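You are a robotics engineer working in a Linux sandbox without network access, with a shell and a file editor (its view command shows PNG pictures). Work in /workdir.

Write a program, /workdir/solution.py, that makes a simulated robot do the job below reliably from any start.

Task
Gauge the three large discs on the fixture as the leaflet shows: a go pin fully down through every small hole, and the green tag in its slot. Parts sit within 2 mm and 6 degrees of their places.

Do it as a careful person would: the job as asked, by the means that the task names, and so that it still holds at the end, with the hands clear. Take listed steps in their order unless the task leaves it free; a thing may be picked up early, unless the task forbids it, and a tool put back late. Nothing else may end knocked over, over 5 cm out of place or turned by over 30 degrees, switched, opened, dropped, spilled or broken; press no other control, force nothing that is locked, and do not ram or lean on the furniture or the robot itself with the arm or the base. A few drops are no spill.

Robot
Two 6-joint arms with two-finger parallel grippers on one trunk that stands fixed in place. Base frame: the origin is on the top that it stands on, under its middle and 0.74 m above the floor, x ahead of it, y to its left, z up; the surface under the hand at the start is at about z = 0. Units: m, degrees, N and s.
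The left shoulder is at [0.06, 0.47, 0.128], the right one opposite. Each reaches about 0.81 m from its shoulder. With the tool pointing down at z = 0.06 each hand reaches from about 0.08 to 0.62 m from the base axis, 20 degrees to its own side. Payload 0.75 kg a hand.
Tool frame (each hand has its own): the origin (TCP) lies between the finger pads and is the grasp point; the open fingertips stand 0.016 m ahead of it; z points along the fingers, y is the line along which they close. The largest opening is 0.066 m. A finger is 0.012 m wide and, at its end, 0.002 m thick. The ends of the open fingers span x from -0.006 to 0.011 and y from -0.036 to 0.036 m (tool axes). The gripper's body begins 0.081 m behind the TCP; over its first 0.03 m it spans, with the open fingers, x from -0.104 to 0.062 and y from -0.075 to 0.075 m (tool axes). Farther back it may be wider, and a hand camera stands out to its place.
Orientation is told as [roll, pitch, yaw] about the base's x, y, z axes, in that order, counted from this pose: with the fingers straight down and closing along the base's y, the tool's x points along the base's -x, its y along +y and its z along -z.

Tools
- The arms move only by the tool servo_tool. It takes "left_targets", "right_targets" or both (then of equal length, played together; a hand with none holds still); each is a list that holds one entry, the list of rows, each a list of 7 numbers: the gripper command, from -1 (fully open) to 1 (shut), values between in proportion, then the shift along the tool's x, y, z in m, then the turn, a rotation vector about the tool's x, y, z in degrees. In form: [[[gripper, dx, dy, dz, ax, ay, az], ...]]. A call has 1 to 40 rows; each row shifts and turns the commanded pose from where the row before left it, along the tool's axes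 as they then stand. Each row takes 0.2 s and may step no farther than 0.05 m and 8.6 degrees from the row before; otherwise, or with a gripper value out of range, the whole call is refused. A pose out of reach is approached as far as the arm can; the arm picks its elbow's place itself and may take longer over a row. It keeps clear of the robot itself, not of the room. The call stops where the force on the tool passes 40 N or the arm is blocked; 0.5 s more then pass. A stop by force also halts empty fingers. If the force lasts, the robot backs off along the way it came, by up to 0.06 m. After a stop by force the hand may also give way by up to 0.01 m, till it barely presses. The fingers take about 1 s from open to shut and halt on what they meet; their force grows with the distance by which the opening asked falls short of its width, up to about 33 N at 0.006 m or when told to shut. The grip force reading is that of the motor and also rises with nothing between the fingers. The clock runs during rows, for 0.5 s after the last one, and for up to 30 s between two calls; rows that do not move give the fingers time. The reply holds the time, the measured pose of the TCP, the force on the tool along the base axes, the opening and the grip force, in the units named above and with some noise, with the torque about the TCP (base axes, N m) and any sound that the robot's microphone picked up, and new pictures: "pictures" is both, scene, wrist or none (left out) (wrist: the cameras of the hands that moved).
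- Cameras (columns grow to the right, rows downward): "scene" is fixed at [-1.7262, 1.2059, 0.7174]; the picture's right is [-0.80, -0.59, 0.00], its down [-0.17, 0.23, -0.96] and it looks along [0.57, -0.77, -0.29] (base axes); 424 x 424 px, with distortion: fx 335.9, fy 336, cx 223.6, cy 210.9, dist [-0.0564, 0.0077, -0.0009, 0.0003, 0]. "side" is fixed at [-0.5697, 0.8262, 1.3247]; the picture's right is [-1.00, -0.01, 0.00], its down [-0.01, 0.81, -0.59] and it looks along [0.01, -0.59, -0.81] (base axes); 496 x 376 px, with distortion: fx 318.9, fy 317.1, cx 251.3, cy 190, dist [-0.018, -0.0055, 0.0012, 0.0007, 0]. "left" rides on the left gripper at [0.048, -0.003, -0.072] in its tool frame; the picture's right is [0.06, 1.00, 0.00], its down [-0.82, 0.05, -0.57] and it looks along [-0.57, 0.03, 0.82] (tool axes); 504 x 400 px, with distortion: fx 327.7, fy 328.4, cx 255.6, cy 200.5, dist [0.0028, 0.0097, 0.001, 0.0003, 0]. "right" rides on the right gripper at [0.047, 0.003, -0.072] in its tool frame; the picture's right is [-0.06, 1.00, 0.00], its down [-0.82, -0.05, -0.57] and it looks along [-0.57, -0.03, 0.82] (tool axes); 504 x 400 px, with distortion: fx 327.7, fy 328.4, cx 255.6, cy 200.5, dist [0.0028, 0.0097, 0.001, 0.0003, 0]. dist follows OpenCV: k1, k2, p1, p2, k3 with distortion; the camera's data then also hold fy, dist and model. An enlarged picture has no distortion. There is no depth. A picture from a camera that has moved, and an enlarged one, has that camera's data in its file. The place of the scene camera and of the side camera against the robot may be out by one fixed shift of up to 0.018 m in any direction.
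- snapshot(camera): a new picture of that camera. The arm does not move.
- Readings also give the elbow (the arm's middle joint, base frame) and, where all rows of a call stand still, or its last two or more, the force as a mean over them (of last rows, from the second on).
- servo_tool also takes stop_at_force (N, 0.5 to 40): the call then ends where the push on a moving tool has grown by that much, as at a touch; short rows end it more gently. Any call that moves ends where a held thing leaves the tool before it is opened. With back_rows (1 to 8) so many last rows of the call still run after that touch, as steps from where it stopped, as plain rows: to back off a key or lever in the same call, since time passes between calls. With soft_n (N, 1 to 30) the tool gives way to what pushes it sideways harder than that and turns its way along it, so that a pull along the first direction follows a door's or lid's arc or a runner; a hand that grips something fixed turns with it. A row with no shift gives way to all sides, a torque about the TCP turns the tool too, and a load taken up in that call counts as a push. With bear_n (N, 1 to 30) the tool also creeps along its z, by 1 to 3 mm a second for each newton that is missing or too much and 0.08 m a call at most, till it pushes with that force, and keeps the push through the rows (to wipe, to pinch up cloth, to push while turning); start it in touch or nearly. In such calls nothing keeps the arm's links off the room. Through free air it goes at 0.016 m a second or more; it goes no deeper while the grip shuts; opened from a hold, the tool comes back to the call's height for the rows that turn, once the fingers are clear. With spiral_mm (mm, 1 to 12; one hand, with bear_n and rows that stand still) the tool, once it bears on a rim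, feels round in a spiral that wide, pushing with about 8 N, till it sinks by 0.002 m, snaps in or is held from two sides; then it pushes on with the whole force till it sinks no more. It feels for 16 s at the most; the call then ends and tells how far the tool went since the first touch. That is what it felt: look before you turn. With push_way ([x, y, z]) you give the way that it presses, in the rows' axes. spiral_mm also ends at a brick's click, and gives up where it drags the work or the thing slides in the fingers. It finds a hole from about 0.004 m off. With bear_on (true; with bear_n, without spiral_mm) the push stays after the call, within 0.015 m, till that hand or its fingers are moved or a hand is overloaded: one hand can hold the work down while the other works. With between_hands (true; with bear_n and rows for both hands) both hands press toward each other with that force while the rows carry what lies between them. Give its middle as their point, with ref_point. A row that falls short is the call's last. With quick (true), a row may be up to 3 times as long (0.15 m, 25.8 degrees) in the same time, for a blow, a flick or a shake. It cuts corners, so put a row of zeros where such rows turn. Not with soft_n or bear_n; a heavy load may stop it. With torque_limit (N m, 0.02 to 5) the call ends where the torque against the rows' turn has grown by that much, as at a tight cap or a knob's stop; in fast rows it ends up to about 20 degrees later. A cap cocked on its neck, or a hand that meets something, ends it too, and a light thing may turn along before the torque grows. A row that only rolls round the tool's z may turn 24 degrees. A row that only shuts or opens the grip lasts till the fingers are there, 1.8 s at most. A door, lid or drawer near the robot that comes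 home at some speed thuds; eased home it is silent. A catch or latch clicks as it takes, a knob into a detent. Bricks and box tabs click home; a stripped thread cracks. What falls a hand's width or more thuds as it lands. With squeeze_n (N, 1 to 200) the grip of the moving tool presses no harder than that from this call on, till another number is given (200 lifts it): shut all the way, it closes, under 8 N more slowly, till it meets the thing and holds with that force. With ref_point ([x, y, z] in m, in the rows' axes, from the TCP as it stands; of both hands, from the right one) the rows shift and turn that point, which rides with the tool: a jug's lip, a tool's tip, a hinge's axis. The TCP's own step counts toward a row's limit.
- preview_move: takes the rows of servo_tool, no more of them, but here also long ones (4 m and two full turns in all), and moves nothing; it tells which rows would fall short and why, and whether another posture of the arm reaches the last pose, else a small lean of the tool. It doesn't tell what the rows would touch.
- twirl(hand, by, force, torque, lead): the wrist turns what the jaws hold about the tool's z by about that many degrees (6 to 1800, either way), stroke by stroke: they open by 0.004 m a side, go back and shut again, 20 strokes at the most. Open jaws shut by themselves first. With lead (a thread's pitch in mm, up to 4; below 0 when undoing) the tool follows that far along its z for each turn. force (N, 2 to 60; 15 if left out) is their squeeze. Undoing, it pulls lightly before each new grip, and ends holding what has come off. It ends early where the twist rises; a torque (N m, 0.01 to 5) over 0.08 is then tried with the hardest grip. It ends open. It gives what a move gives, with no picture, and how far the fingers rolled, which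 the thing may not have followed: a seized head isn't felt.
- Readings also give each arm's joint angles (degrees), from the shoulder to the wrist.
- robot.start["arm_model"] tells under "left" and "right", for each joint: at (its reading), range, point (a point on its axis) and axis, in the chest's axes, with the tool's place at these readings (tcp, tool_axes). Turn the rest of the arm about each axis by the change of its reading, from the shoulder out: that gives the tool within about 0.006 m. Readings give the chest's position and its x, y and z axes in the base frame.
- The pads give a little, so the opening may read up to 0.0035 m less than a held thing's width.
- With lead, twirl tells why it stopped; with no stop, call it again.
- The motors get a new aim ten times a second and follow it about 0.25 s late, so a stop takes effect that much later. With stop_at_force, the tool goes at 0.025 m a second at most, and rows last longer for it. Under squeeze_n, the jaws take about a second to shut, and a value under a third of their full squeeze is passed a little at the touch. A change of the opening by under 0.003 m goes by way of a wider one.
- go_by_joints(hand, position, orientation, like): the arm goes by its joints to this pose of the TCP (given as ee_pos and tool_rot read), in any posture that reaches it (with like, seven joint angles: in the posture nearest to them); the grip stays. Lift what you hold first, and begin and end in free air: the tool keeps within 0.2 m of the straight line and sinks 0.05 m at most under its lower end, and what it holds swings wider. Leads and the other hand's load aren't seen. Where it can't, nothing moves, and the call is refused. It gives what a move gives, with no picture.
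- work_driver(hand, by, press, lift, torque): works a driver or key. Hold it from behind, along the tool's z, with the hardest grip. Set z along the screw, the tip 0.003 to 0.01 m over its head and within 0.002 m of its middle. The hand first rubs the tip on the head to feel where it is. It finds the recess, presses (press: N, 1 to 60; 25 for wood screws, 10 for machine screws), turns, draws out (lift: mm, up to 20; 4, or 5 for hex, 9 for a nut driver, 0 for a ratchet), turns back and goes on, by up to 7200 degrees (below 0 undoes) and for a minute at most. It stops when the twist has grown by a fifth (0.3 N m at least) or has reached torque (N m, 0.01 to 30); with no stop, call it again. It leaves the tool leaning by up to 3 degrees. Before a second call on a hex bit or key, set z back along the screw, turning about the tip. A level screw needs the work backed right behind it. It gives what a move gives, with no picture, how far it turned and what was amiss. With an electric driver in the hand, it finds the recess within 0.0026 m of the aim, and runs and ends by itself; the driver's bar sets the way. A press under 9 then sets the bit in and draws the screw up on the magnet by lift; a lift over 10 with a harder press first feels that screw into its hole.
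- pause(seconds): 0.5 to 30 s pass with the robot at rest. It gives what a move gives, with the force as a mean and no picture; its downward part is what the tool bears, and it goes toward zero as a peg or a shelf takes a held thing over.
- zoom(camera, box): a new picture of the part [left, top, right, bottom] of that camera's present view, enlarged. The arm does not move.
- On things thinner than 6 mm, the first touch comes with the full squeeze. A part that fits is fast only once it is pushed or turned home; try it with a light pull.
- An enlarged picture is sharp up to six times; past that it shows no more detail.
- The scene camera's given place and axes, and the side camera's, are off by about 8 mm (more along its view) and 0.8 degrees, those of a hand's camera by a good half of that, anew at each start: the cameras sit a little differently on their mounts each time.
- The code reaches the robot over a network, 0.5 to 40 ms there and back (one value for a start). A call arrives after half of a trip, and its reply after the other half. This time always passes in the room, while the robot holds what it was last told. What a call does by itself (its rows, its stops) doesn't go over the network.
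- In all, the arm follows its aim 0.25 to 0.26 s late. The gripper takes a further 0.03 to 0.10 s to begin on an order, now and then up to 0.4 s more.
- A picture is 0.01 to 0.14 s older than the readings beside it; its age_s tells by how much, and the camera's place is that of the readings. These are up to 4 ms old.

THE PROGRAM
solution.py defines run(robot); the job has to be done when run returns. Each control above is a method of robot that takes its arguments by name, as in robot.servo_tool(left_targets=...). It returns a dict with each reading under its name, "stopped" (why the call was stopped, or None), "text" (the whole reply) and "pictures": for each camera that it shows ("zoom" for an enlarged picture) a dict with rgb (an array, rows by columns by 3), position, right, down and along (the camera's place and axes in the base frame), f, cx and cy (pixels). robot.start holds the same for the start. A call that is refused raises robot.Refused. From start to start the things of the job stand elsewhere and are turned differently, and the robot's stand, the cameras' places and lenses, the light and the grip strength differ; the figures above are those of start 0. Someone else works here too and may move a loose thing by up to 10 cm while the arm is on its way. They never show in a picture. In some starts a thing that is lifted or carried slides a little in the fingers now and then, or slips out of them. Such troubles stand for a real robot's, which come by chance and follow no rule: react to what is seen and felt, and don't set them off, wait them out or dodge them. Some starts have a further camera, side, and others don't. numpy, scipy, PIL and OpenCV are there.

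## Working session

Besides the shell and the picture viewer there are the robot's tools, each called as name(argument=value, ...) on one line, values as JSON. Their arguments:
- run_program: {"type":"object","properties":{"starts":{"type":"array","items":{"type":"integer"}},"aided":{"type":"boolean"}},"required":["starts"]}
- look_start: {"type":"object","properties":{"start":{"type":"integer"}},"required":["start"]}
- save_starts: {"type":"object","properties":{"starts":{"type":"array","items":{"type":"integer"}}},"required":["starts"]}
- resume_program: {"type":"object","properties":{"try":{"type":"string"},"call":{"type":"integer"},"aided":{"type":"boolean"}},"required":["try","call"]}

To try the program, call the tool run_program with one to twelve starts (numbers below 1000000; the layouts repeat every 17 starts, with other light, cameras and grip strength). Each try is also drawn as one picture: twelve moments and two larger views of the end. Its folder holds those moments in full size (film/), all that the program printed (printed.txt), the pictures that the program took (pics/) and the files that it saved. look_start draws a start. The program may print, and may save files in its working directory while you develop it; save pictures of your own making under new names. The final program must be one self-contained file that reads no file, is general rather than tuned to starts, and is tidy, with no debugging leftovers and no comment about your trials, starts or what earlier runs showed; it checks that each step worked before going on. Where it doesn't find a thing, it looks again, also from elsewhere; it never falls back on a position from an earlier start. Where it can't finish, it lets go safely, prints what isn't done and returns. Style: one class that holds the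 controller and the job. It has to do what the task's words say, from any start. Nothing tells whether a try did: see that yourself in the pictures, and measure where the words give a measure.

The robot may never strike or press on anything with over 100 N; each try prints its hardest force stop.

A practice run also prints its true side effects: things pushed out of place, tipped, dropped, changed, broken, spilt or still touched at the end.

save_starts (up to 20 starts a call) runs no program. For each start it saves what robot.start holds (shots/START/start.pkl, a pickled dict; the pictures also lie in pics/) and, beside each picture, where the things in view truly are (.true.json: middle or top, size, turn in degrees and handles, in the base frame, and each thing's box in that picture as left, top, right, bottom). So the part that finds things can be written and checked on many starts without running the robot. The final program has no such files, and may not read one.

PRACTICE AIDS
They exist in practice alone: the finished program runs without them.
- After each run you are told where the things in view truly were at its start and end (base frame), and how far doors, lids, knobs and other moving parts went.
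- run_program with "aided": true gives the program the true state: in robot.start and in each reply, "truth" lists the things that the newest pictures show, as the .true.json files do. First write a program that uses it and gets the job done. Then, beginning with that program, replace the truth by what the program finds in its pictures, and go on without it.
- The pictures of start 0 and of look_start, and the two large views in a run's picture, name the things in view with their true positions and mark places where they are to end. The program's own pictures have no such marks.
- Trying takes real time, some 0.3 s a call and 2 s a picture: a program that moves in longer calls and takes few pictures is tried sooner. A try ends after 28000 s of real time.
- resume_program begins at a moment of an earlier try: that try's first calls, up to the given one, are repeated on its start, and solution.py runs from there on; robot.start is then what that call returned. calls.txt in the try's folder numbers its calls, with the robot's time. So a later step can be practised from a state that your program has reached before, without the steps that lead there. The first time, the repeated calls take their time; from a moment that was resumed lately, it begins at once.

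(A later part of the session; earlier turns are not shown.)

```bash
cd /workdir && cat src/b_job.py | head -700
```

```text
# ---------------------------------------------------------------- the job

# How each part is handled.
#   height, backs     the point pinched: how high on the part, and how far towards the hand (the first is best)
#   headings, lean    the hand's ways to it, in the part's frame
#   width, under      its size across the fingers, and the height of its middle when it lies flat
#   opening, release  the fingers' gap before the pick and after letting go
#   clear             how far over the grip the fingers are free of it
#   period, depth     the turn after which it looks the same again, and how deep it sits in its seat
#   play, swing       how loose it is across the fingers, and how readily it pivots between them
#   push              the push up to which it stays put in them
#   hunt, puts        the steps in which a pivot that the camera can't see is tried out, and the tries with one grip
STYLES = {
    "disc": SimpleNamespace(
        height=3.0, backs=[0], under=2.5, headings=range(-180, 180, 10), lean=5, width=2 * DISC_RADIUS,
        opening=62.0, release=56.0, clear=18.0, period=120, depth=SPIGOT_TOP - NEST_TOP,
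        play=2.0, swing=1.0, push=12.0, hunt=0.0, puts=10),
    "pin": SimpleNamespace(
        height=36.0, backs=[0, -3.5], under=5.5, headings=range(-180, 180, 10), lean=25, width=2 * HANDLE_RADIUS,
        opening=26.0, release=20.0, clear=32.0, period=10, depth=SHANK_LENGTH,
        play=0.3, swing=1.0, push=9.0, hunt=0.0, puts=10),
    "tag": SimpleNamespace(
        height=36.0, backs=[16], under=28.0, headings=(-90, 90), lean=20, width=2 * TAG_HALF_THICK,
        opening=24.0, release=10.0, clear=36.0, period=180, depth=SLOT_TOP - SLOT_FLOOR,
        play=0.03, swing=0.25, push=9.0, hunt=1.7, puts=24),
    "fallen tag": SimpleNamespace(
        height=36.0, backs=[0], under=1.5, headings=(0, 180), lean=25, width=2 * TAG_HALF_WIDTH,
        opening=OPEN, release=60.0, clear=30.0, period=180, depth=SLOT_TOP - SLOT_FLOOR,
        play=1.0, swing=1.0, push=8.0, hunt=0.8, puts=24),
}
BENCH = np.array([(0, 0, 1, 0.0)])
# The robot's pole and the feet of its arms.
TRUNK = [drum((-15, 0), 0, 80, 48), drum((-15, 0), 0, 1000, 30)] + [
    drum((60, y), 0, top, radius) for y in (-470, 470) for top, radius in ((84, 110), (150, 45))]
DETOUR = np.array([-0.6, -1.6, -1.2, 1.2, -1.2, 1.2])  # where each joint comes from when the arm lands
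WOBBLE = np.array([1.2, 1.2, 1.2, 0.5, 0.5, 0.5])  # the hand's error that changes from place to place
CLEAR_HEIGHT = 90.0  # over all things on the stations
BEARING_FORCE = 10.5  # N; more than friction alone shows
AWKWARD = 5.0  # the cost past which a grip won't do for seating
MOST_TRIES = 60  # for one part
HUNT = (0, 0, 0, 1, -1, 0, 2, -2, 3, -3, 4, -4)
BENCH_GRID = np.stack(np.meshgrid(np.arange(0, 480, 10), np.arange(-500, 501, 10), [0.0]), -1)[:, :, 0]
# How a held part may have moved in the fingers: pivoted, slid along its axis, slid aside.
SLIPS = sorted(product(range(-30, 31, 6), range(-4, 13, 4), [0]), key=norm)
SIDE_SLIPS = list(product(range(-20, 21, 10), range(-4, 13, 4), (-8, -4, 4, 8)))
# How high a part may stick in its seat.
HEIGHTS = [pose((0, 0, height)) for height in (0, 4, 8, 13)]
# The ways in which a fallen part may come to rest.
SLANTS = [np.eye(4)] + [pose(turn=(*(slant * towards(way)), 0)) for slant in (22, 48) for way in range(0, 360, 45)]
RESTS = {"disc": SLANTS + [pose(turn=(*(slant * towards(way)), 0))
                           for slant in (70, 90) for way in range(0, 360, 20)],
         "pin": [upright((0, 0), 0, way) @ pose(turn=(0, slant, 0)) for slant in range(0, 181, 30)
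                 for way in range(0, 360, 15 if slant % 180 else 360)],
         "tag": [slant @ upright((0, 0), 0, way) @ pose(turn=(0, 90, 0))
                 for slant in SLANTS for way in range(0, 180, 15)]
         + [upright((0, 0), 0, way) @ pose(turn=(edge, 0, 0)) for edge in (0, 90) for way in range(0, 180, 15)]}
# Where to aim the camera: the stand is on the left of the bench, the rack on the right, the fixture between them.
SEARCH_POINTS = {"stand": ((190, 300), (80, 280), (300, 320), (280, 440), (200, 180)),
                 "rack": ((200, -290), (80, -280), (310, -300), (280, -440), (200, -180)),
                 "fixture": ((210, 0), (130, 0), (290, 0), (210, 90), (210, -90))}


def read_pose(reading, hand):
    tool = pose(1000 * np.array(reading[hand + "_ee_pos"]))
    tool[:3, :3] = Rotation.from_euler("xyz", reading[hand + "_tool_rot"], True).as_matrix() * (-1, 1, -1)
    return tool


def cheapest(options):
    return min(options, key=lambda option: option[0], default=(np.inf, None))


class GaugeJob:
    """Controls the arms, one at a time, and does the job.

    Each arm has a Kalman filter. Its state is the errors of the six joints, of the shoulder's
    place (3) and of the hand's pose (6), then place and turn of each station as that arm sees it.
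    """

    def __init__(self, robot):
        self.robot, self.reading = robot, robot.start
        spread = np.r_[[2.5] * 6, [5.0] * 3, WOBBLE, [100.0] * 9]
        self.arms = left, right = [
            SimpleNamespace(name=hand, shoulder=np.array([60, SIDE[hand] * 470, 128.0]), state=np.zeros(24),
                            doubt=np.diag(spread ** 2), aim=read_pose(robot.start, hand), trim=np.zeros(6),
                            opening=OPEN, mount=None, balance=None, held=None, gripped=None, looked_from=None)
            for hand in HANDS]
        self.arm = left
        self.stations = self.fixture, self.rack, self.stand = [
            SimpleNamespace(name=name, states=np.arange(3) + 15 + 3 * index) for index, name in enumerate(PLATES)]
        self.bare = np.zeros(BENCH_GRID.shape[:2], np.uint8)
        self.parts, self.failed_grips = [], []
        for peg, nest in zip(PEGS, NESTS):
            self.add_part("disc", left, self.stand, upright(peg, PEG_SEAT), upright(nest, NEST_TOP))
            for hole in hole_places(nest):
                self.add_part("pin", right, self.rack, upright(RACK_HOLES[len(self.every("pin"))], RACK_FLOOR),
                              upright(hole, NEST_TOP + DISC_HEIGHT - SHANK_LENGTH))
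        self.add_part("tag", left, self.stand, upright(TAG_HOLDER, TAG_HOLDER_FLOOR), upright(SLOT, SLOT_FLOOR))

    def add_part(self, kind, arm, home, at, seat):
        """Note a part, in the order of the job. Its pose is in the frame of its home: a station or an arm."""
        self.parts.append(SimpleNamespace(
            name=f"{kind} {len(self.every(kind)) + 1}", number=len(self.parts), kind=kind, style=STYLES[kind],
            arm=arm, home=home, pose=at, seat=seat, turn_known=kind != "disc", astray=False,
            tries=0, puts=0, stalls=[]))

    def every(self, kind):
        return [part for part in self.parts if part.kind == kind]

    def free_arms(self):
        return [arm for arm in self.arms if arm.held is None]

    def is_placed(self, part):
        return any(part.home is station for station in self.stations)

    # ------------------------------------------------------------ where things truly are

    def joints(self):
        return inverse(self.arm, read_pose(self.reading, self.arm.name))

    def tool(self, state=None):
        error = self.arm.state if state is None else state
        return pose(error[6:9]) @ forward(self.arm, self.joints() + error[:6]) @ pose(error[9:12], error[12:15])

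    def joints_for(self, tool):
        """The joint readings at which the tool truly has that pose."""
        error = self.arm.state
        return inverse(self.arm, pose(-error[6:9]) @ tool @ inv(pose(error[9:12], error[12:15]))) - error[:6]

    def camera(self, state=None):
        return self.tool(state) @ self.arm.mount

    def place_of(self, station, state=None):
        x, y, yaw = (self.arm.state if state is None else state)[station.states]
        return upright((x, y), 0, yaw)

    def pose_of(self, part):
        return (self.tool() if part.home is self.arm else self.place_of(part.home)) @ part.pose

    def width(self):
        return 1000 * self.reading[self.arm.name + "_gripper_width"]

    def bearing_force(self):
        """How hard the hand seems to press down; friction alone makes it up to 6 N."""
        return self.reading[self.arm.name + "_force"][2]

    def forget(self, travel):
        """The farther the arm has moved, the less the last picture tells about its error."""
        arm, kept = self.arm, np.exp(-(travel + 2.0) / 150)
        joints, local = np.arange(6), np.arange(9, 15)
        arm.state[local] *= kept
        arm.doubt[local] *= kept
        arm.doubt[:, local] *= kept
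        arm.doubt[local, local] += (1 - kept ** 2) * WOBBLE ** 2
        arm.doubt[joints, joints] += (1 - kept) * 0.05 ** 2

    def learn(self, station, fit, pivot):
        """Kalman step: take in the pose at which the hand camera has seen a station."""
        def miss(state):
            return twist(inv(fit.pose @ pivot) @ inv(self.camera(state)) @ self.place_of(station, state) @ pivot)
        arm, state = self.arm, self.arm.state
        if station is not self.fixture:
            arm.doubt[station.states, station.states] += 3.0 ** 2
        noise = fit.covariance + np.diag([0.05] * 3 + [0.08] * 3) ** 2
        for _ in range(3):
            error = miss(state)
            rates = np.transpose([(miss(state + nudge) - error) / 0.01 for nudge in 0.01 * np.eye(len(state))])
            gain = arm.doubt @ rates.T @ inv(rates @ arm.doubt @ rates.T + noise)
            state = arm.state - gain @ (error + rates @ (arm.state - state))
        rest = np.eye(len(state)) - gain @ rates
        arm.state, arm.doubt = state, rest @ arm.doubt @ rest.T + gain @ noise @ gain.T

    def obstacles(self, without):
        """The solids of the bench, the stations and the parts on them, but for one part."""
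        shapes = [placed(station_shape(station.name), self.place_of(station)) for station in self.stations]
        shapes += [placed(PART_SHAPES[part.kind](np.full(3, 100.0)), self.pose_of(part)) for part in self.parts
                   if part is not without and self.is_placed(part)]
        return [BENCH] + [solid for shape in shapes for solid in shape[1]]

    def strain(self, tool, opening=OPEN):
        """A cost that passes 1 where a joint is at its limit or the hand at the robot's trunk."""
        q = self.joints_for(tool) + self.arm.trim
        room = gaps(carry(forward(self.arm, q), hand_points(opening)), TRUNK)
        return np.exp(-np.r_[q - JOINT_LOW, JOINT_HIGH - q, room - 8] / 6).sum()

    def trespass(self, points):
        """For each point, a cost that grows as it lies behind the fixture, where the leaflet leans."""
        fixture = self.place_of(self.fixture)[:3, 3]
        x, y, z = np.moveaxis(points - fixture, -1, 0)
        depth = fixture.any() * np.minimum(x - 0.7 * z - 50, 350 - np.abs(y)).clip(0)
        return depth / 25 + (depth / 50) ** 2

    def intrusion(self, tool):
        return self.trespass(carry(tool, GRIPPER_BODY)).max()

    # ------------------------------------------------------------ moving

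    def drive(self, aims):
        """Play one row for each commanded pose. Tells whether all were played out."""
        arm = self.arm
        for first in range(0, len(aims), 40):
            rows, told, before = [], arm.aim, read_pose(self.reading, arm.name)
            for aim in aims[first:first + 40]:
                step = twist(inv(told) @ aim)
                shift, turn = step[:3].round(1), step[3:].round(2)
                told = told @ pose(shift, turn)
                rows.append(np.r_[1 - 2 * arm.opening / OPEN, shift / 1000, turn].tolist())
            self.reading, arm.aim = self.robot.servo_tool(**{arm.name + "_targets": [rows]}), told
            after = read_pose(self.reading, arm.name)
            self.forget(norm(twist(inv(before) @ after) * (1, 1, 1, 3, 3, 3)))
            if self.reading["stopped"] or "out of reach" in self.reading["text"]:
                arm.aim = after
                return False
        return True

    def glide(self, aims, pace=35.0, rest=1):
        """Go through commanded poses in straight lines."""
        path = [self.arm.aim]
        for aim in aims:
            start = path[-1]
            step = twist(inv(start) @ aim)
            count = int(max(norm(step[:3]) / pace, norm(step[3:]) / 8)) + 1
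            path += [start @ pose(*np.split(step * (k + 1) / count, 2)) for k in range(count)]
        return self.drive(path[1:] + path[-1:] * rest)

    def move(self, *tools):
        return self.glide([forward(self.arm, self.joints_for(tool) + self.arm.trim) for tool in tools])

    def travel(self, goal):
        """Go to a pose over the top of all things, with the wrist turning the way its joints allow."""
        lowest = np.vstack([hand_points(OPEN)] + ([self.arm.held.pose[:3, 3]] if self.arm.held else []))
        ends = [raised(end, max(CLEAR_HEIGHT - carry(end, lowest)[:, 2].min(), 0)) for end in (self.tool(), goal)]
        joints = np.linspace(*map(self.joints_for, ends), 6)[1:-1]
        between = [forward(self.arm, q + self.arm.state[:6]) for q in joints]
        for tool, point in zip(between, np.linspace(ends[0][:3, 3], ends[1][:3, 3], 6)[1:]):
            tool[:3, 3] = point
        return self.move(ends[0], *between, ends[1], goal) or norm(twist(inv(goal) @ self.tool())) < 30

    def settle(self, goal, within, point=PINCH, tries=8):
        """Land on a pose until a point of the tool is within (level, upright, turn) of its place.

        Every joint arrives from the same side each time, so that its friction repeats.
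        Tells whether the way was free."""
        arm = self.arm
        for attempt in range(tries):
            tool = self.tool()
            off = carry(tool, point) - carry(goal, point)
            errors = np.array([norm(off[:2]), abs(off[2]), norm(twist(inv(goal) @ tool)[3:])])
            if np.all(errors < np.array(within) * (1 + attempt / tries)):
                break
            q = self.joints_for(goal)
            aims = [forward(arm, q + arm.trim + share * DETOUR) for share in (0.5, 1, 1, 0.66, 0.33, 0)]
            if not self.glide(aims) or self.bearing_force() > BEARING_FORCE:
                return False
            arm.trim = np.clip(arm.trim + max(0.8 / (attempt + 1), 0.35) * (q - self.joints()), -3, 3)
        return True

    def ease(self, goal, point=PINCH, stride=8.0, push=BEARING_FORCE):
        """Bring a point of the tool straight up or down to a goal, in steps that put its drift right.

        The steps shorten as the hand begins to bear, and end at that push. Gives the height over the goal."""
        arm, off = self.arm, goal - carry(self.tool(), point)
        way, aims = np.sign(off[2]), []
        if way > 0:
            # Friction changes sides when the arm begins to rise; take that up before it moves.
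            q, lever = inverse(arm, arm.aim), norm(goal[:2] - arm.shoulder[:2])
            q[[1, 2, 4]] = (self.joints() + arm.trim)[[1, 2, 4]] + (-0.15 - lever / 310, -0.8, 0.25)
< truncated lines 270-443 >
... views):
        """Measure how a disc is turned on its station, or how deep another part sits. Tells if it is there."""
        station = inv(self.camera()) @ self.place_of(part.home)
        solids, fits = self.scene(part.home, station, part)[1], []
        for change in DISC_TURNS if part.kind == "disc" else HEIGHTS:
            guess = part.pose @ change
            edges, own = PART_SHAPES[part.kind](inv(station @ guess)[:3, 3])
            fits.append(fit_shape(views, (edges, own + [solid @ guess for solid in solids]), station @ guess,
                                  [0.4, 0.4, 1, 1, 1, 6 if part.kind == "disc" else 1], reaches=(5, 3, 2)))
        fit = max(fits, key=lambda fit: fit.share + 0.08 * (fit is fits[0]))
        if fit.share <= (0.78 if part.kind == "tag" else 0.55):
            return False
        part.pose, part.turn_known = inv(station) @ fit.pose, True
        return True

    def fit_slip(self, views, turn, slide, aside):
        """The cost and the fit of the held part, supposing that it has pivoted and slid by about that much."""
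        arm, part = self.arm, self.arm.held
        play, swing = part.style.play, part.style.swing
        pinch = pose(PINCH, (0, bearing(arm.gripped[[2, 0], 2]), 0))
        pivot = inv(arm.gripped) @ pinch @ pose((aside, 0, slide))
        at = expected = inv(arm.mount) @ pinch @ pose(turn=(0, turn, 0)) @ inv(pivot)
        doubt = [2 if aside else 0.5 + abs(turn) / 40, play / 3, 3 if slide or aside else 0.5,
                 play, swing * (4 if part.stalls or slide or aside else 1.5), play]
        for used, reaches in ((views[:1], (8, 4)), (views, (4, 2))):
            fit = fit_shape(used, self.part_shape(part, at), at, doubt, pivot, reaches, expected)
            at = fit.pose
        return -merit(fit) + (abs(turn) / 3 + 8 * bool(turn)) / swing + 8 * bool(slide) + 35 * bool(aside), fit

    def fit_held(self, views):
        """Measure how the held part sits in the fingers. The worse it fits as it was gripped, the more is tried."""
        arm, part, fits = self.arm, self.arm.held, []
        for slips, surprise, misses in ((SLIPS[:1], 3, 0.1), (SLIPS[1:], 10, 0.25), (SIDE_SLIPS, 0, 0)):
            fits += [self.fit_slip(views, *slip) for slip in slips]
            fit = cheapest(fits)[1]
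            if fit.surprise < surprise and fit.misses <= misses * fit.count:
                break
        if fit.share < 0.58:
            return False
        part.pose = arm.mount @ fit.pose
        if fit is not fits[0][1]:
            arm.gripped = part.pose
        return True

    # ------------------------------------------------------------ finding a lost part

    def blank_others(self, part, views):
        """Get the bearings and mask the known parts; of a disc only the bore, as another may lean on it."""
        for station in self.stations:
            self.track(station, views)
        for view in views:
            for other in self.parts:
                if other is not part and self.is_placed(other):
                    body = BODIES[other.kind] * ((0.35, 0.35, 1) if other.kind == "disc" else 1)
                    cover(view, silhouette(view, carry(inv(self.camera()) @ self.pose_of(other), body)))
            view.patches = green_patches(view)

    def fit_stray(self, part, views, guesses, reach):
        """The score and the pose of the best fit of a stray part within reach of these guesses."""
        camera, body, middle, rough = self.camera(), BODIES[part.kind], MIDDLES[part.kind][:3, 3], []
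        for at in inv(camera) @ guesses:
            shape = self.part_shape(part, at)
            at = slide_onto(views[0], shape, at, int(reach * views[0].focal[0] / norm(at[:3, 3])))
            rough.append((judge(views[0], part.kind, shape, at), at))
        solids, tried, fits = self.obstacles(part), [], []
        for _, at in sorted(rough, key=lambda found: -found[0])[:300]:
            if len(tried) < 30 and all(norm(twist(inv(at) @ other)) > 6 for other in tried):
                tried.append(at)
                score, at = fit_loose(views, part.kind, self.part_shape(part, at), at)
                sunk = -gaps(carry(camera @ at, np.vstack([middle, 0.6 * body + 0.4 * middle])), solids).min()
                afloat = gaps(carry(camera @ at, body), solids).min()
                fits.append((score - 0.04 * max(sunk - 3, afloat - 8, 0), camera @ at))
        return max(fits, key=lambda fit: fit[0], default=(0.0, None))

    def spot(self, part, views, around, radius):
        """Look round a point for a part, wherever its colour shows and in any way that it may lie."""
        self.blank_others(part, views)
        ticks = np.arange(-radius, radius + 1, 8 if part.kind == "pin" else 16)
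        ground, guesses = np.array([(around[0] + x, around[1] + y, 0) for x in ticks for y in ticks]), []
        for station in self.stations:
            *halves, top = PLATES[station.name]
            ground[np.all(np.abs(carry(inv(self.place_of(station)), ground)[:, :2]) < halves, 1), 2] = top
        for rest in RESTS[part.kind] @ inv(MIDDLES[part.kind]):
            seeds = ground - (0, 0, min(carry(rest, BODIES[part.kind])[:, 2].min(), rest[2, 3]))
            seen = colours(views[0], project(views[0], carry(inv(self.camera()), seeds)))
            # A standing disc takes on the bench's colour, so a close look tries every place.
            likely = seen.free & (~seen.bench | (len(views) > 1)) if part.kind == "disc" else seen.green
            guesses += [pose(seed) @ rest for seed in seeds[likely]]
        return self.fit_stray(part, views, np.reshape(guesses, (-1, 4, 4)), 10)

    def suspects(self, part, xy):
        """Survey the bench round a point. Gives the poses of the part that deserve a close look."""
        views = self.survey(np.r_[xy, 15.0], 290)
        score, best = self.spot(part, views, xy, 192)
        standing = rim_candidates(views[0], self.camera(), xy) if part.kind == "disc" else []
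        solids = self.obstacles(part)[1:] + TRUNK
        return [best] * int(score > 0.4) + [
            at for at in standing if at[0, 3] > 20 and gaps(at[None, :3, 3] * (1, 1, 0.2), solids).min() > 0]

    def search(self, part):
        """Look for a lost part on the way that it went since the last picture, then farther and farther off."""
        start, end = self.arm.looked_from[:2], part.pose[:2, 3]
        elsewhere = [np.array([x, y]) for x in (70, 190, 310) for y in range(-390, 391, 130)]
        for xy in [0.7 * start + 0.3 * end, end] + sorted(elsewhere, key=lambda xy: norm(2 * xy - start - end)):
            if norm(xy - self.arm.shoulder[:2]) > 620:
                self.change_to(min(self.free_arms(), key=lambda arm: norm(xy - arm.shoulder[:2])))
            self.arm.opening, part.turn_known = OPEN, part.kind != "disc"
            for guess in self.suspects(part, xy):
                middle = (guess @ MIDDLES[part.kind])[:3, 3]
                score, at = self.spot(part, self.inspect(part, guess, 220, 55), middle, 16)
                if score > 0.46:
                    return self.adopt(part, at)
        raise RuntimeError(f"{part.name} was lost and not found again")

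    def adopt(self, part, at):
        """Note where a lost part lies and which arm is to take it. One among the racked pins waits till last."""
        part.home = min(self.stations, key=lambda station: gaps(
            carry(inv(self.place_of(station)) @ at, BODIES[part.kind]), station_shape(station.name)[1]).min())
        part.pose, part.astray, part.turn_known = inv(self.place_of(part.home)) @ at, True, True
        if part.kind == "tag":
            part.style = STYLES["fallen tag" if abs(at[2, 0]) > 0.5 else "tag"]
        looking, options = self.arm, []
        for self.arm in self.free_arms():
            options.append((self.plan_grip(part)[0], self.arm))
        self.arm, part.arm = looking, cheapest(options)[1]
        racked = [pin for pin in self.every("pin") if pin.home is self.rack and not pin.astray]
        if part.kind == "pin" and part.home is self.rack and racked:
            last = racked[-1]
            part.pose, part.arm, last.pose, last.arm = last.pose, last.arm, part.pose, part.arm
            part.astray, last.astray = False, True

    # ------------------------------------------------------------ handling the parts

    def best_turn(self, part, in_hand, solids):
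        """The cost and the pose of a part's seat, turned as suits the arm when the part is held so."""
        options, fixture, opening = [], self.place_of(self.fixture), part.style.release
        lean = bearing(-in_hand[[2, 0], 2])
        blind = max(-25 - lean, lean - 55, 0)
        for turn in range(0, 360, part.style.period):
            seat = part.seat @ pose(turn=(0, 0, turn))
            tool = fixture @ seat @ inv(in_hand)
            liked = (bearing(tool[:3, 3] - self.arm.shoulder) - SIDE[self.arm.name] * 90) / 2
            askew = wrap(bearing(tool[:, 1]) - 90 - liked)
            if abs(askew) <= 100 and blind < 8:
                options.append((self.strain(tool, opening) + self.strain(raised(tool, 60)) + (askew / 80) ** 2 + blind
                                + crowding(carry(tool, hand_points(opening)), solids) + self.intrusion(tool), seat))
        return cheapest(options)

    def grip_choices(self, part):
        """Poses of the tool in the part's frame, each with its lean and how far it is from the best point to pinch."""
        style, source = part.style, self.pose_of(part)
        leans = range(-180, 180, 5) if part.astray else range(-20, 50, 5)
        for lean, heading, back in product(leans, style.headings, style.backs[:1] if part.astray else style.backs):
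            grip = hand_pose((*(-back * towards(heading)), style.height), heading, lean)
            tool = source @ grip
            eye = (grip @ self.arm.mount)[:3, 3]
            blind = part.astray and part.kind == "disc" and np.sign(source[2, 2]) * eye[2] < 0.5 * norm(eye)
            if tilt(tool) > 122 and not blind:
                yield grip, lean, abs(back - style.backs[0])
                too_deep = (source @ MIDDLES[part.kind])[2, 3] - style.under - carry(tool, FINGERTIPS)[:, 2].min()
                if part.astray and too_deep > 0:
                    yield inv(source) @ raised(tool, too_deep), lean, too_deep

    def plan_grip(self, part):
        """The cost and the grip that best suits both pick and seat, or else serves to lay the part down anew."""
        style, source, solids, options, seating = part.style, self.pose_of(part), self.obstacles(part), [], {}
        for grip, lean, off in self.grip_choices(part):
            tool = source @ grip
            askew = wrap(bearing(tool[:, 1]) - 90 - bearing(tool[:3, 3] - self.arm.shoulder))
            if abs(askew) > 100 and not part.astray:
                continue
            alike = lean if part.kind == "pin" else len(options)
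            if alike not in seating:
                cost = self.best_turn(part, inv(grip), solids)[0]
                seating[alike] = cost + ((lean - style.lean) / 30) ** 2 if cost < AWKWARD else AWKWARD + abs(lean) / 30
            cost = (2 * self.strain(tool, style.opening) + crowding(carry(tool, hand_points(style.opening)), solids)
                    + seating[alike] + (askew / 130) ** 2 + off / (10 if part.astray else 4))
            if self.failed_grips:
                cost += 2 * np.exp(-norm(self.joints_for(tool) - self.failed_grips, axis=1) / 40).sum()
            if part.astray:
                cost += self.intrusion(tool) + 4 * crowding(carry(tool, GRIPPER_BODY), solids)
            options.append((cost, grip))
        return cheapest(options)

    def grips(self, style):
        return max(style.width - 3.6, 0.3 * style.width) < self.width() < style.width + 2

    def holds(self):
        """Tell by the opening whether the part is still in the fingers; if not, note it as lost."""
        part = self.arm.held
        if part and not self.grips(part.style):
            self.lose(part)
        return self.arm.held is not None

    def lose(self, part):
        part.pose, part.home, part.arm, self.arm.held = self.pose_of(part), None, self.arm, None

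    def verify(self, part):
        """Measure a part on its station, or else note it as lost. From where it is gripped the tag shows no face."""
        for distance in (200, 240, 280) if part.kind == "tag" else (0, 180, 250):
            at = self.pose_of(part)
            if distance:
                views = self.inspect(part, at, distance, 55 if part.kind == "tag" else 32)
            else:
                views = self.views(at[:3, 3] if part.kind == "disc" else None)
            if self.track(part.home, views) and self.measure(part, views):
                return
        self.lose(part)

    def follow(self, part):
        """Measure anew where a stray part lies. Tells whether it still lies much as before."""
        before = self.pose_of(part)
        views = self.views((before @ MIDDLES[part.kind])[:3, 3], 55)
        self.blank_others(part, views)
        score, at = self.fit_stray(part, views, [before], 12)
        if score < 0.42 or tilt(inv(before) @ at) > 30:
            return False
        part.pose = inv(self.place_of(part.home)) @ at
        return True

    def sight(self, part):
        """Look at a part that is to be picked. Tells whether all is as expected."""
        if part.astray:
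            return self.follow(part)
        views = self.views()
        if not self.track(part.home, views):
            self.find(part.home)
            return False
        if not part.turn_known:
            if not self.measure(part, views):
                self.verify(part)
            return False
        return True

    def pick(self, part):
        """Make one try at gripping a part and lifting it."""
        arm, style, grip = self.arm, part.style, self.plan_grip(part)[1]
        if grip is None:
            raise RuntimeError(f"{part.name} lies where it can't be gripped")

        def goal(height=0.0):
            return raised(self.pose_of(part) @ grip, height)

        if part.turn_known:
            self.failed_grips.append(self.joints_for(goal()))
        arm.opening = OPEN
        if not (self.travel(self.stand_off(goal(30), self.pose_of(part)[:3, 3], 35)) and self.sight(part)):
            return
        arm.opening = style.opening
        if not (self.move(goal(65), goal(style.clear)) and self.settle(goal(style.clear), (2.5, 4, 1.5))
                and self.sight(part) and self.settle(goal(style.clear), (2.5, 4, 1.5))):
            return
        # Round a stray part the fingertips go on, more slowly, till they feel the ground.
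        depth, stride, short = (-2.0, 4.5, 7) if part.astray else (0.0, 8.0, 3)
        if self.ease(carry(goal(depth), PINCH), stride=stride) < short:
            self.set_fingers(0)
            if self.grips(style):
                if part.astray:
```

```bash
cd /workdir && sed -n 268,445p src/b_job.py
```

```text
            q, lever = inverse(arm, arm.aim), norm(goal[:2] - arm.shoulder[:2])
            q[[1, 2, 4]] = (self.joints() + arm.trim)[[1, 2, 4]] + (-0.15 - lever / 310, -0.8, 0.25)
            aims = [forward(arm, q)]
        for _ in range(int(1.5 * abs(off[2]) / stride) + 4):
            length = min(way * off[2] + 1, stride * np.clip((push - self.bearing_force()) / 4.5, 0.3, 1))
            step = pose(np.r_[np.clip(0.5 * off[:2], -3, 3), way * length])
            played = self.glide(aims + [step @ (aims or [arm.aim])[0]], pace=5, rest=0)
            aims, off = [], goal - carry(self.tool(), point)
            if not played or way * off[2] < 1 or self.bearing_force() > push:
                break
        return -off[2]

    def rise(self, by):
        self.ease(carry(self.tool(), PINCH) + (0, 0, by))

    def set_fingers(self, opening):
        self.arm.opening = opening
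        self.drive([self.arm.aim] * 2)

    def park(self):
        side = SIDE[self.arm.name]
        for _ in range(3):
            if self.travel(hand_pose((215, side * 410, 190), -side * 30, 0)):
                break

    def change_to(self, arm):
        if arm is not self.arm:
            self.park()
            self.holds()
            self.arm = arm

    # ------------------------------------------------------------ looking

    def fit_mount(self):
        """Find from the outline of the open fingers how the camera sits on the hand, and its colour cast."""
        arm = self.arm
        picture = self.robot.snapshot(camera=arm.name)["pictures"][arm.name]
        told = pose(1000 * np.array(picture["position"]))
        told[:3, :3] = Rotation.from_matrix(np.c_[picture["right"], picture["down"], picture["along"]]).as_matrix()
        told = inv(read_pose(self.reading, arm.name)) @ told
        outlines = [finger_outline(self.width(), side) for side in (1, -1)]
        shape = [stroke(a, b, 0, 0.02, 1.0) for corners in outlines for a, b in zip(corners, corners[1:])], []
        view = make_view(picture)
        starts = [slide_onto(view, shape, raised(inv(told), depth), 40) for depth in range(-12, 13, 6)]
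        fit = max((fit_shape([view], shape, at, [6, 6, 8, 0.5, 0.5, 0.5], told, (10, 5, 3, 2), inv(told))
                   for at in starts), key=lambda fit: fit.share)
        arm.mount, arm.balance = inv(fit.pose), white_balance(picture)
        return fit.share > 0.8

    def calibrate(self):
        """Fit the camera's mount; where the fingers don't stand out, try against another background."""
        side = SIDE[self.arm.name]
        for x, y in ((215, 410), (330, 440), (240, 540), (180, 300)):
            self.travel(hand_pose((x, side * y, 190), -side * 30, 0))
            if self.fit_mount():
                return
        raise RuntimeError(f"the {self.arm.name} hand's camera doesn't show its fingers")

    def views(self, focus=None, radius=32.0):
        """The hand camera's picture and, with a point to focus on, an enlarged one round it."""
        arm = self.arm
        arm.looked_from = self.tool()[:3, 3]
        views = [make_view(self.robot.snapshot(camera=arm.name)["pictures"][arm.name], arm.balance)]
        if focus is not None:
            point = carry(inv(self.camera()), focus)
            size = np.array(views[0].free.shape[::-1])
            half = size * np.clip(radius * views[0].focal[0] / max(point[2], 1) / size[0], 0.1, 0.4)
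            middle = np.clip(project(views[0], point), half, size - half)
            box = np.r_[middle - half, middle + half].round().astype(int).tolist()
            views.append(make_view(self.robot.zoom(camera=arm.name, box=box)["pictures"]["zoom"], arm.balance))
        for view in views:
            for side in (1, -1):
                corners = finger_outline(self.width(), side)
                corners = np.vstack([corners, corners[-1] + (-25, 0, -25), corners[-1] + (-25, side * 90, -25),
                                     corners[0] + (5, side * 50, 0)])
                cover(view, project(view, carry(inv(arm.mount), corners)).round().astype(np.int32))
        return views

    def survey(self, point, distance):
        """Look at a point from high up, and note where the bench is bare."""
        self.travel(self.viewpoint(point, distance))
        views = self.views()
        seen = colours(views[0], project(views[0], carry(inv(self.camera()), BENCH_GRID)))
        self.bare[seen.free] = seen.bench[seen.free]
        return views

    def part_shape(self, part, at):
        edges, solids = PART_SHAPES[part.kind](inv(at)[:3, 3])
        return edges if part.turn_known else edges[:2], solids

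    def scene(self, station, at, without=None):
        """The shape of a station with its parts; what the hand holds, or lies astray, may hide it."""
        edges, solids = station_shape(station.name)
        for part in self.parts:
            if part is not without and part.home is station:
                shape = placed(self.part_shape(part, at @ part.pose), part.pose)
                edges, solids = edges + ([] if part.astray else shape[0]), solids + shape[1]
            elif part is not without and part is self.arm.held:
                seen = inv(self.arm.mount) @ part.pose
                solids += [solid - (0, 0, 0, 1.2) for solid in placed(self.part_shape(part, seen), inv(at) @ seen)[1]]
        return edges, solids

    def fit_station(self, station, views, at, reach):
        """Fit a station from a first guess. Gives the fit and the pivot of its covariance."""
        if reach:
            at = slide_onto(views[0], self.scene(station, at), at, reach)
        pivot = inv(at) @ inv(self.arm.mount) @ pose((0, 0, 30))
        doubt = [8.0] * 3 + [4.0] * 3 if reach else [3.0] * 3 + [1.2] * 3
        rough = fit_shape(views[:1], self.scene(station, at), at, doubt, pivot, (12, 8, 4) if reach else (8, 4)).pose
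        return fit_shape(views, self.scene(station, rough), rough, doubt, pivot, (3, 2), at), pivot

    def track(self, station, views):
        """Find a station near where it is expected and learn from that. The farther off, the better it has to fit."""
        at = inv(self.camera()) @ self.place_of(station)
        fit, pivot = max((self.fit_station(station, views, at, reach) for reach in (0, 40)),
                         key=lambda found: found[0].count * found[0].share)
        off = norm(twist(inv(at @ pivot) @ fit.pose @ pivot))
        if fit.share < min(0.5 + 0.02 * off, 0.62) or fit.count < 50:
            return False
        self.learn(station, fit, pivot)
        return True

    def viewpoint(self, target, distance, face=(0, 0, 0)):
        """A comfortable pose from which the hand camera sees a point over the fingertips, and a face not edge-on."""
        radial, options = bearing(target - self.arm.shoulder), []
        for lean in range(-30, 35, 5):
            for askew in range(-60, 61, 20):
                tool = hand_pose((0, 0, 0), radial + askew, lean)
                tool = pose(target - carry(tool @ self.arm.mount, (0, -0.15 * distance, distance))) @ tool
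                outside = max(tool[0, 3] - max(target[0], 240), abs(tool[1, 3]) - 560, 0)
                facing = abs(((tool @ self.arm.mount)[:3, 3] - target) @ face) / distance
                options.append((self.strain(tool) + self.intrusion(tool) + (lean + outside) / 100
                                + abs(askew) / 500 - 2 * min(facing, 0.5), tool))
        return cheapest(options)[1]

    def inspect(self, part, at, distance, radius):
        """Go and look at a part that is thought to have that pose."""
        middle = (at @ MIDDLES[part.kind])[:3, 3]
        self.travel(self.viewpoint(middle, distance, at[:3, :3] @ FACES[part.kind]))
        return self.views(middle, radius)

    def stand_off(self, tool, point, height):
        """The pose that much higher from which the hand camera sees a point in the same direction."""
        way = (tool @ self.arm.mount)[:3, 3] - point
        return pose(np.r_[way[:2] / max(way[2], 0.7 * norm(way[:2])), 1] * height) @ tool

    def find(self, station):
        """Search the bench for a station, and look straight at it. One that was seen before can't have turned far."""
        known = self.arm.state[station.states]
        before = [self.place_of(station)] * int(known.any())
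        for xy in [place[:2, 3] for place in before] + list(SEARCH_POINTS[station.name]):
            for second_look in (False, True):
                views, camera = self.survey(np.r_[xy, 15.0], 310), self.camera()
                guesses = [guess for guess in plate_candidates(views[0], camera, station.name, xy) + before
                           if not before or abs(wrap(bearing(guess[:, 0]) - known[2])) <= 45]
                if not guesses:
                    break
                fit, pivot = max((self.fit_station(station, views, inv(camera) @ guess, 24) for guess in guesses),
                                 key=lambda found: found[0].count * found[0].share)
                sure = fit.share > 0.62 and fit.count > 180 and tilt(camera @ fit.pose) < 12
                place = camera @ fit.pose if sure else guesses[0]
                if sure and (second_look or norm(place[:2, 3] - xy) < 45):
                    return self.note_place(station, place, fit, pivot)
                xy = place[:2, 3]
        raise RuntimeError(f"the {station.name} was not found")

    def note_place(self, station, place, fit, pivot):
        """Start afresh with a station's place, and tell the other arm."""
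        self.arm.state[station.states] = (*place[:2, 3], bearing(place[:, 0]))
        self.arm.doubt[station.states, station.states] += 100.0 ** 2
        self.learn(station, fit, pivot)
        for arm in self.arms:
            if station is not self.fixture or not arm.state[station.states].any():
                arm.state[station.states] = self.arm.state[station.states]

    def measure(self, part, views):
        """Measure how a disc is turned on its station, or how deep another part sits. Tells if it is there."""
        station = inv(self.camera()) @ self.place_of(part.home)
```

```bash
cd /workdir && sed -n 698,1000p src/b_job.py
```

```text
            self.set_fingers(0)
            if self.grips(style):
                if part.astray:
                    self.follow(part)
                else:
                    self.track(part.home, self.views())
                # The pads centre the part and square it up; only its place between them is free.
                off = twist(pose(-PINCH) @ inv(self.tool()) @ goal() @ pose(PINCH))
                part.pose = arm.gripped = pose(PINCH + off[:3] * (1, 0, 1), (0, off[4], 0)) @ inv(grip @ pose(PINCH))
                part.home, part.astray, part.puts, part.stalls = arm, False, 0, []
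                arm.held, self.failed_grips = part, []
                self.rise(13)
                return
            self.set_fingers(style.opening)
        self.rise(style.clear)
        if not part.astray:
            self.verify(part)

    def lay_down(self, part):
        """Let go of the held part on a bare spot of the bench, turned so that a better grip is to be had."""
        solids, hand, options = self.obstacles(part), hand_points(part.style.release), []
        corners = carry(part.pose, np.vstack([BODIES[part.kind], (0, 0, 0)]))
        shoulder = self.arms[part.kind != "disc"].shoulder
        room = 10 * cv2.distanceTransform(np.pad(self.bare, 1), cv2.DIST_L2, 5)[1:-1, 1:-1]
        # The hand that takes up a lying pin or tag leans out beyond it.
        beyond = BENCH_GRID + 0.35 * (part.kind != "disc") * (BENCH_GRID - shoulder) * (1, 1, 0)
        unfit = (np.exp((55 - room) / 10) + ((norm(BENCH_GRID - shoulder, axis=2) - 340) / 120) ** 2
                 + np.exp((norm(BENCH_GRID - self.arm.shoulder, axis=2) - 600) / 25)
                 + np.exp((150 - BENCH_GRID[..., 0]) / 30) + self.trespass(beyond))
        for cost, spot in sorted(zip(unfit.ravel(), BENCH_GRID.reshape(-1, 3).tolist()))[:60:10]:
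            axis = (0, 0, 1) if part.kind == "disc" else (*towards(bearing(spot - shoulder)), 0)
            for heading in range(0, 360, 15):
                for lean in range(-60, 80, 5):
                    tool = hand_pose(spot, heading, lean)
                    tool = raised(tool, -min(carry(tool, corners)[:, 2].min(), carry(tool, hand)[:, 2].min(),
                                             carry(tool, GRIPPER_BODY)[:, 2].min() - 8))
                    fall, facing = carry(tool, corners)[:, 2].min(), (tool @ part.pose)[:3, 2] @ axis
                    # A disc only has to be well past its edge to tip face up.
                    gain = 2 * facing + 12 * np.clip(facing, 0, 0.33) * (part.kind == "disc")
                    options.append((cost + 2 * self.strain(tool) + self.intrusion(tool) + fall / 10 - gain
                                    + crowding(carry(tool, hand), solids[1:]), tool))
        tool = cheapest(options)[1]
        if self.travel(raised(tool, 20)) and self.settle(raised(tool, 20), (6, 5, 2)):
            self.ease(carry(tool, PINCH), stride=5.0, push=8.0)
            self.set_fingers(OPEN)
            self.lose(part)
            self.arm.looked_from = part.pose[:3, 3]
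            self.rise(30)

    def hover(self, seat):
        """Look at the held part and its seat, and bring the one just over the other."""
        part = self.arm.held
        views = self.views(self.pose_of(part)[:3, 3])
        if not self.fit_held(views):
            return False
        if not self.track(self.fixture, views):
            self.find(self.fixture)
            return False
        # A disc's first pin may have turned it by missing its hole.
        before = self.parts[part.number - 1]
        if before.kind == "disc" and part.stalls and self.measure(before, views) and not self.is_seated(before):
            return False
        goal = raised(self.place_of(self.fixture) @ seat @ inv(part.pose), part.style.depth + 4.5)
        height = self.tool()[2, 3] - goal[2, 3]
        if height > 10 and not self.move(raised(goal, height), raised(goal, 10), goal):
            return False
        return self.settle(goal, (1.5, 2, 1) if height > 10 else (0.6, 1.5, 0.8), part.pose[:3, 3])

    def insert(self, part, seat):
        """Bring the held part into its seat. Tells whether it went all the way down."""
        arm, style, stalls = self.arm, part.style, len(part.stalls)
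        pivoted = inv(part.pose) @ pose(PINCH, (0, style.hunt * HUNT[stalls % len(HUNT)], 0)) @ pose(-PINCH) @ part.pose
        spiral = min(0.12 * stalls, 0.35 if style.hunt else 0.7) * towards(137 * stalls)
        aside = upright(spiral) @ seat @ pivoted
        mouth = raised(self.place_of(self.fixture) @ seat, style.depth)
        if (self.travel(self.stand_off(mouth @ inv(part.pose), mouth[:3, 3], 42))
                and self.hover(aside) and self.hover(aside)):
            self.ease(carry(self.place_of(self.fixture), aside[:3, 3]), part.pose[:3, 3], 3.0, style.push)
        height = self.pose_of(part)[2, 3] - mouth[2, 3]
        if height < 2.5 + style.hunt - style.depth:
            return True
        if self.bearing_force() > 7:
            if part.stalls and abs(height - part.stalls[-1]) < 1.2 and 1.5 < abs(height) < 12:
                # Twice stopped at the same wrong height: it sits that much higher or lower in the fingers.
                part.pose = arm.gripped = part.pose @ pose((0, 0, -height))
            part.stalls.append(height)
        self.rise(max(-height, 0) + 6)
        return False

    def put(self, part):
        """Make one try at seating the held part. Where this grip won't do, lay the part down for another."""
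        style, (cost, seat) = part.style, self.best_turn(part, part.pose, self.obstacles(part))
        part.puts += 1
        if cost > 1.5 * AWKWARD or part.puts > style.puts:
            return self.lay_down(part)
        if not self.insert(part, seat):
            return
        target = carry(self.place_of(self.fixture), seat[:3, 3])
        self.set_fingers(style.release)
        part.home, part.pose, part.style, self.arm.held = self.fixture, seat, STYLES[part.kind], None
        self.rise(style.clear - 6)
        self.arm.opening = OPEN
        self.move(raised(self.tool(), 10), raised(self.tool(), 25), self.stand_off(self.tool(), target, 25))
        self.verify(part)

    def is_seated(self, part):
        if part.home is not self.fixture:
            return False
        off = inv(part.seat) @ part.pose
        turned = part.kind != "pin" and abs(wrap(bearing(off[:, 0]), part.style.period)) > 2.5
        return norm(off[:3, 3]) < 2 and tilt(off) < 5 and not turned

    # ------------------------------------------------------------ the whole job

    def get_ready(self):
        """Calibrate both hand cameras, find the stations, and settle in which order the rack is emptied."""
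        left, right = self.arms
        for arm in self.arms:
            self.change_to(arm)
            self.calibrate()
        for arm, station in ((right, self.fixture), (right, self.rack), (left, self.fixture), (left, self.stand)):
            self.change_to(arm)
            self.find(station)
        rack = self.place_of(self.rack)
        holes = sorted(RACK_HOLES, key=lambda xy: norm(carry(rack, (*xy, 0)) - right.shoulder))
        for pin, xy in zip(self.every("pin"), holes):
            pin.pose = upright(xy, RACK_FLOOR)

    def advance(self, part):
        """Take the next step with a part: search for it, pick it or put it."""
        self.change_to(part.arm)
        if part.home is None:
            self.search(part)
        elif part.home is not part.arm:
            self.pick(part)
            if part.astray:
                self.lose(part)
        elif self.holds():
            self.put(part)
        self.holds()

    def stand_clear(self):
        """Lay down what is still held, and take both hands away."""
        for arm in self.arms:
            self.change_to(arm)
            for _ in range(3):
                if self.holds():
                    self.lay_down(arm.held)
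        self.park()

    def unseated(self):
        return [part for part in self.parts if not self.is_seated(part)]

    def work(self):
        try:
            self.get_ready()
            while self.unseated():
                part = self.unseated()[0]
                if part.tries == MOST_TRIES:
                    raise RuntimeError(f"{part.name} could not be seated")
                part.tries += 1
                self.advance(part)
            print("Done: three discs, nine pins and the tag are seated.")
        except (RuntimeError, ValueError, cv2.error, self.robot.Refused) as trouble:
            print(f"Stopped: {trouble}. Not done: {', '.join(part.name for part in self.unseated())}.")
        finally:
            self.stand_clear()


def run(robot):
    GaugeJob(robot).work()
```

```bash
cd /workdir && cat src/c_dev.py; cat mk.sh; cat src/e16.py 2>/dev/null || ls src
```

```text
# ======== development wrapper (not part of the final program)
import copy, os, pickle, sys, traceback
np.set_printoptions(suppress=True, linewidth=220, precision=2)
DEV = SimpleNamespace(log=[], notes=[], n=0, job=None, looks=[], fits=[], pic=0, all=[], drop=False, rng=None, cuts=None)


def note(*a):
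    DEV.notes.append(f"[{DEV.n} p{DEV.pic}] " + " ".join(str(np.round(x, 2)) if isinstance(x, (float, np.ndarray)) else str(x) for x in a))


class Recorder:
    def __init__(s, robot):
        s.robot, s.start, s.Refused = robot, robot.start, robot.Refused
        DEV.log.append({k: v for k, v in robot.start.items() if k != "pictures"})

    def let_slip(s, k):
        DEV.drop = False; arm = DEV.job.arm; key = arm.name + "_targets"; rows = [list(r) for r in k[key][0]]
        DEV.rng = DEV.rng or np.random.default_rng(int(s.start["pictures"]["left"]["rgb"].sum()))
        cut = int(DEV.rng.integers(1, len(rows) - 1)) if DEV.rng.random() < 0.6 else int(DEV.rng.integers(1, 4))
        if DEV.cuts: cut = min(int(DEV.rng.integers(*DEV.cuts)), len(rows) - 2)
        rows = rows[:cut + 4]; aim = DEV.log[-1]["aims"][arm.name]
        for i, row in enumerate(rows):
            aim = aim @ pose(1000 * np.array(row[1:4]), row[4:])
            if i >= cut: row[0] = 1 - 2 * (arm.held.style.width + 8) / OPEN
        r = s.robot.servo_tool(**{key: [rows]}); step = twist(inv(aim) @ read_pose(r, arm.name))
        s.robot.servo_tool(**{key: [[[1.0, *(step[:3] / 4000).tolist(), *(step[3:] / 4).tolist()]] * 4]})
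        DEV.n += 1; DEV.log.append(dict(DEV.log[-1], pictures={}))
        return dict(r, **{"stopped": f"DEV SLIP in row {cut}", arm.name + "_gripper_width": 0.0})

    def __getattr__(s, name):
        def call(**k):
            if name == "servo_tool" and DEV.drop and DEV.job.arm.held and len(list(k.values())[0][0]) > 7:
                r = s.let_slip(k)
            else:
                r = getattr(s.robot, name)(**k)
            DEV.n += 1
            d = dict(r); d["call"] = (name, k); d["pictures"] = {}
            for c, p in (r.get("pictures") or {}).items():
                DEV.pic += 1
                p["id"] = DEV.pic
                d["pictures"][c] = {a: b for a, b in p.items() if a != "rgb"}
            f = sys._getframe(1); st = []
            while f and f.f_code.co_name != "run":
                st.append(f.f_code.co_name); f = f.f_back
            d["stack"] = st[::-1]
            if DEV.job: d["aims"] = {a.name: a.aim for a in DEV.job.arms}
            DEV.log.append(d)
            if r.get("stopped"): note("STOPPED", st[::-1], r["stopped"])
            for line in r.get("text", "").splitlines():
                if "sound" in line or "heard" in line or "out of reach" in line: note("TEXT", st[::-1][1:], line[:250])
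            return r
        return call


_make_view, _fit_shape = make_view, fit_shape


def make_view(p, *a):
    v = _make_view(p, *a); v.id = p.get("id"); return v


def fit_shape(views, shape, *a, **k):
    r = _fit_shape(views, shape, *a, **k); r.views, r.shape = views, shape; DEV.last = r; DEV.all.append(r); del DEV.all[:-400]; return r


def keep(tag, fit):
    e = np.vstack(fit.shape[0]); e = e[unhidden(e[:, :3], inv(fit.pose)[:3, 3], fit.shape[1])]
    for v in fit.views:
        DEV.fits.append((v.id, tag, visible_edges(v, e, fit.pose)[1].astype(np.float32)))


def spy(name):
    def deco(after):
        old = getattr(GaugeJob, name, None)
        if old:
            def spied(self, *a, **k):
                return after(self, lambda: old(self, *a, **k), *a, **k)
            setattr(GaugeJob, name, spied)
    return deco


@spy("views")
def _(self, go, *a, **k):
    v = go()
    DEV.looks.append(dict(ids=[x.id for x in v], arm=self.arm.name, call=DEV.n, free=[cv2.imencode(".png", x.free)[1] for x in v],
                          job=copy.deepcopy({k: x for k, x in self.__dict__.items() if k not in ("robot", "reading")}),
                          reading={k: x for k, x in self.reading.items() if k != "pictures"}))
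    return v


@spy("learn")
def _(self, go, station, fit, pivot):
    a = twist(inv(fit.pose @ pivot) @ inv(self.camera()) @ self.place_of(station) @ pivot)
    r = go(); keep(station.name, fit)
    note("  see", self.arm.name, station.name, fit.count, float(fit.share), "innov", a.round(1), "at", self.arm.state[station.states].round(1))
    return r


@spy("track")
def _(self, go, station, *a, **k):
    r = go()
    if not r and sys._getframe(2).f_code.co_name != "blank_others": note("  TRACK FAILED", station.name, DEV.last.count, float(DEV.last.share)); keep("failed", DEV.last)
    return r


@spy("fit_held")
def _(self, go, *a, **k):
    arm = self.arm; part = arm.held; a = arm.gripped; DEV.all = []; r = go(); slid = arm.gripped is not a; P = pose(PINCH)
    f = next((f for f in DEV.all if np.allclose(arm.mount @ f.pose, part.pose)), DEV.all[1]); keep("held", f)
    note("  held", part.kind, "SLID" if slid else "", "" if r else "FAILED", len(DEV.all) // 2, "null", DEV.all[1].count, DEV.all[1].misses, float(DEV.all[1].surprise), "best", f.count, f.misses, float(f.surprise),
         "moved", twist(inv(P) @ part.pose @ inv(a) @ P).round(1), "foot", part.pose[:3, 3].round(1), "w", self.width())
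    return r


@spy("measure")
def _(self, go, part, *a, **k):
    DEV.all = []; r = go(); f = max(DEV.all, key=lambda f: f.share); keep("part", f)
    note("  measure", part.name, r, f.count, np.array([x.share for x in DEV.all][:4]), float(f.share), twist(inv(part.seat) @ part.pose if part.home is self.fixture else part.pose).round(1)); return r


@spy("ease")
def _(self, go, goal, point=PINCH, *a, **k):
    n = len(DEV.log); first = self.reading; r = go(); keep_ = self.reading; out = []; key = self.arm.name + "_force"
    for d in [first] + DEV.log[n:]:
        if key in d:
            self.reading = d; out.append("(%.1f %.1f %.1f F%.0f)" % (*(carry(self.tool(), point) - goal), d[key][2]))
    self.reading = keep_; note("  ease", " ".join(out)); return r


@spy("advance")
def _(self, go, part, *a, **k):
    note("=====", part.name, "from", part.home and part.home.name, "t", self.reading["time"]); return go()


@spy("fit_mount")
def _(self, go):
    DEV.all = []; r = go(); f = max(DEV.all, key=lambda f: f.share); keep("held", f); note("MOUNT", self.arm.name, r, float(f.share)); return r


@spy("find")
def _(self, go, station, *a, **k):
    note("FIND", station.name); return go()


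@spy("settle")
def _(self, go, goal, within, point=PINCH, *a, **k):
    n = DEV.n; e0 = carry(self.tool(), point) - carry(goal, point); r = go(); t = self.tool()
    note("  settle", r, DEV.n - n, "from", e0.round(1), "to", (carry(t, point) - carry(goal, point)).round(1), twist(t @ inv(goal))[3:].round(1), "trim", self.arm.trim)
    return r


@spy("set_fingers")
def _(self, go, opening, *a, **k):
    r = go(); note("  fingers", opening, self.width(), self.reading[self.arm.name + "_gripper_force"]); return r


@spy("plan_grip")
def _(self, go, part, *a, **k):
    c, g = r = go()
    if g is not None:
        t = self.pose_of(part) @ g
        note("PLAN", self.arm.name, part.kind, "cost", float(c), "lean", float(np.degrees(np.arctan2(-g[2, 0], -g[2, 2]))), "heading", float(bearing(t[:, 1]) - 90), "q", inverse(self.arm, t).round(), "strain", float(self.strain(t)),
             "gap", float(gaps(carry(t, hand_points(part.style.opening)), self.obstacles(part)).min()))
    return r


@spy("fit_stray")
def _(self, go, part, views, guesses, *a, **k):
    score, at = r = go()
    if at is None: note("  stray none"); return r
    seen = inv(self.camera()) @ at; keep("part", SimpleNamespace(shape=PART_SHAPES[part.kind](inv(seen)[:3, 3]), pose=seen, views=views))
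    M = MIDDLES[part.kind]
    note("  stray", len(guesses), float(score), (at @ M)[:3, 3].round(1), "tilt", round(tilt(at)), "way", round(bearing(at[:, 2])), *(["moved", twist(inv(guesses[0] @ M) @ at @ M).round(1)] if len(guesses) == 1 else []))
    return r


@spy("search")
def _(self, go, part, *a, **k):
    note("SEARCH", part.name); return go()


@spy("lay_down")
def _(self, go, part, *a, **k):
    note("LAY", part.name, "lean", float(bearing(-part.pose[[2, 0], 2]))); r = go(); note("LAY done", part.home is None, part.pose[:3, 3].round(), "tilt", round(tilt(part.pose)), "way", round(bearing(part.pose[:, 2]))); return r


def run(robot):
    DEV.job = job = GaugeJob(Recorder(robot))
    try:
        experiment(job)
    except Exception:
        note(traceback.format_exc()); print(traceback.format_exc()[-600:])
    finally:
        open("notes.txt", "w").write("\n".join(DEV.notes) + "\n")
        pickle.dump(dict(log=DEV.log, looks=DEV.looks, fits=DEV.fits), open("log.pkl", "wb"))
        print("calls", DEV.n, "pictures", DEV.pic, "time", job.reading["time"])
#!/bin/sh
cat src/a_head.py src/b_job.py src/c_dev.py src/$1.py > solution.py && python3 -m py_compile solution.py


DROPS = ("disc 1", "pin 2", "disc 2", "pin 6", "disc 3", "tag 1")


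def experiment(self):
    dropped = set()
    old = GaugeJob.put
    def put(self, part):
        if part.name in DROPS and part.name not in dropped:
            dropped.add(part.name); DEV.drop = True
        return old(self, part)
    GaugeJob.put = put
    self.work()
    print("tries", [p.tries for p in self.parts])
```

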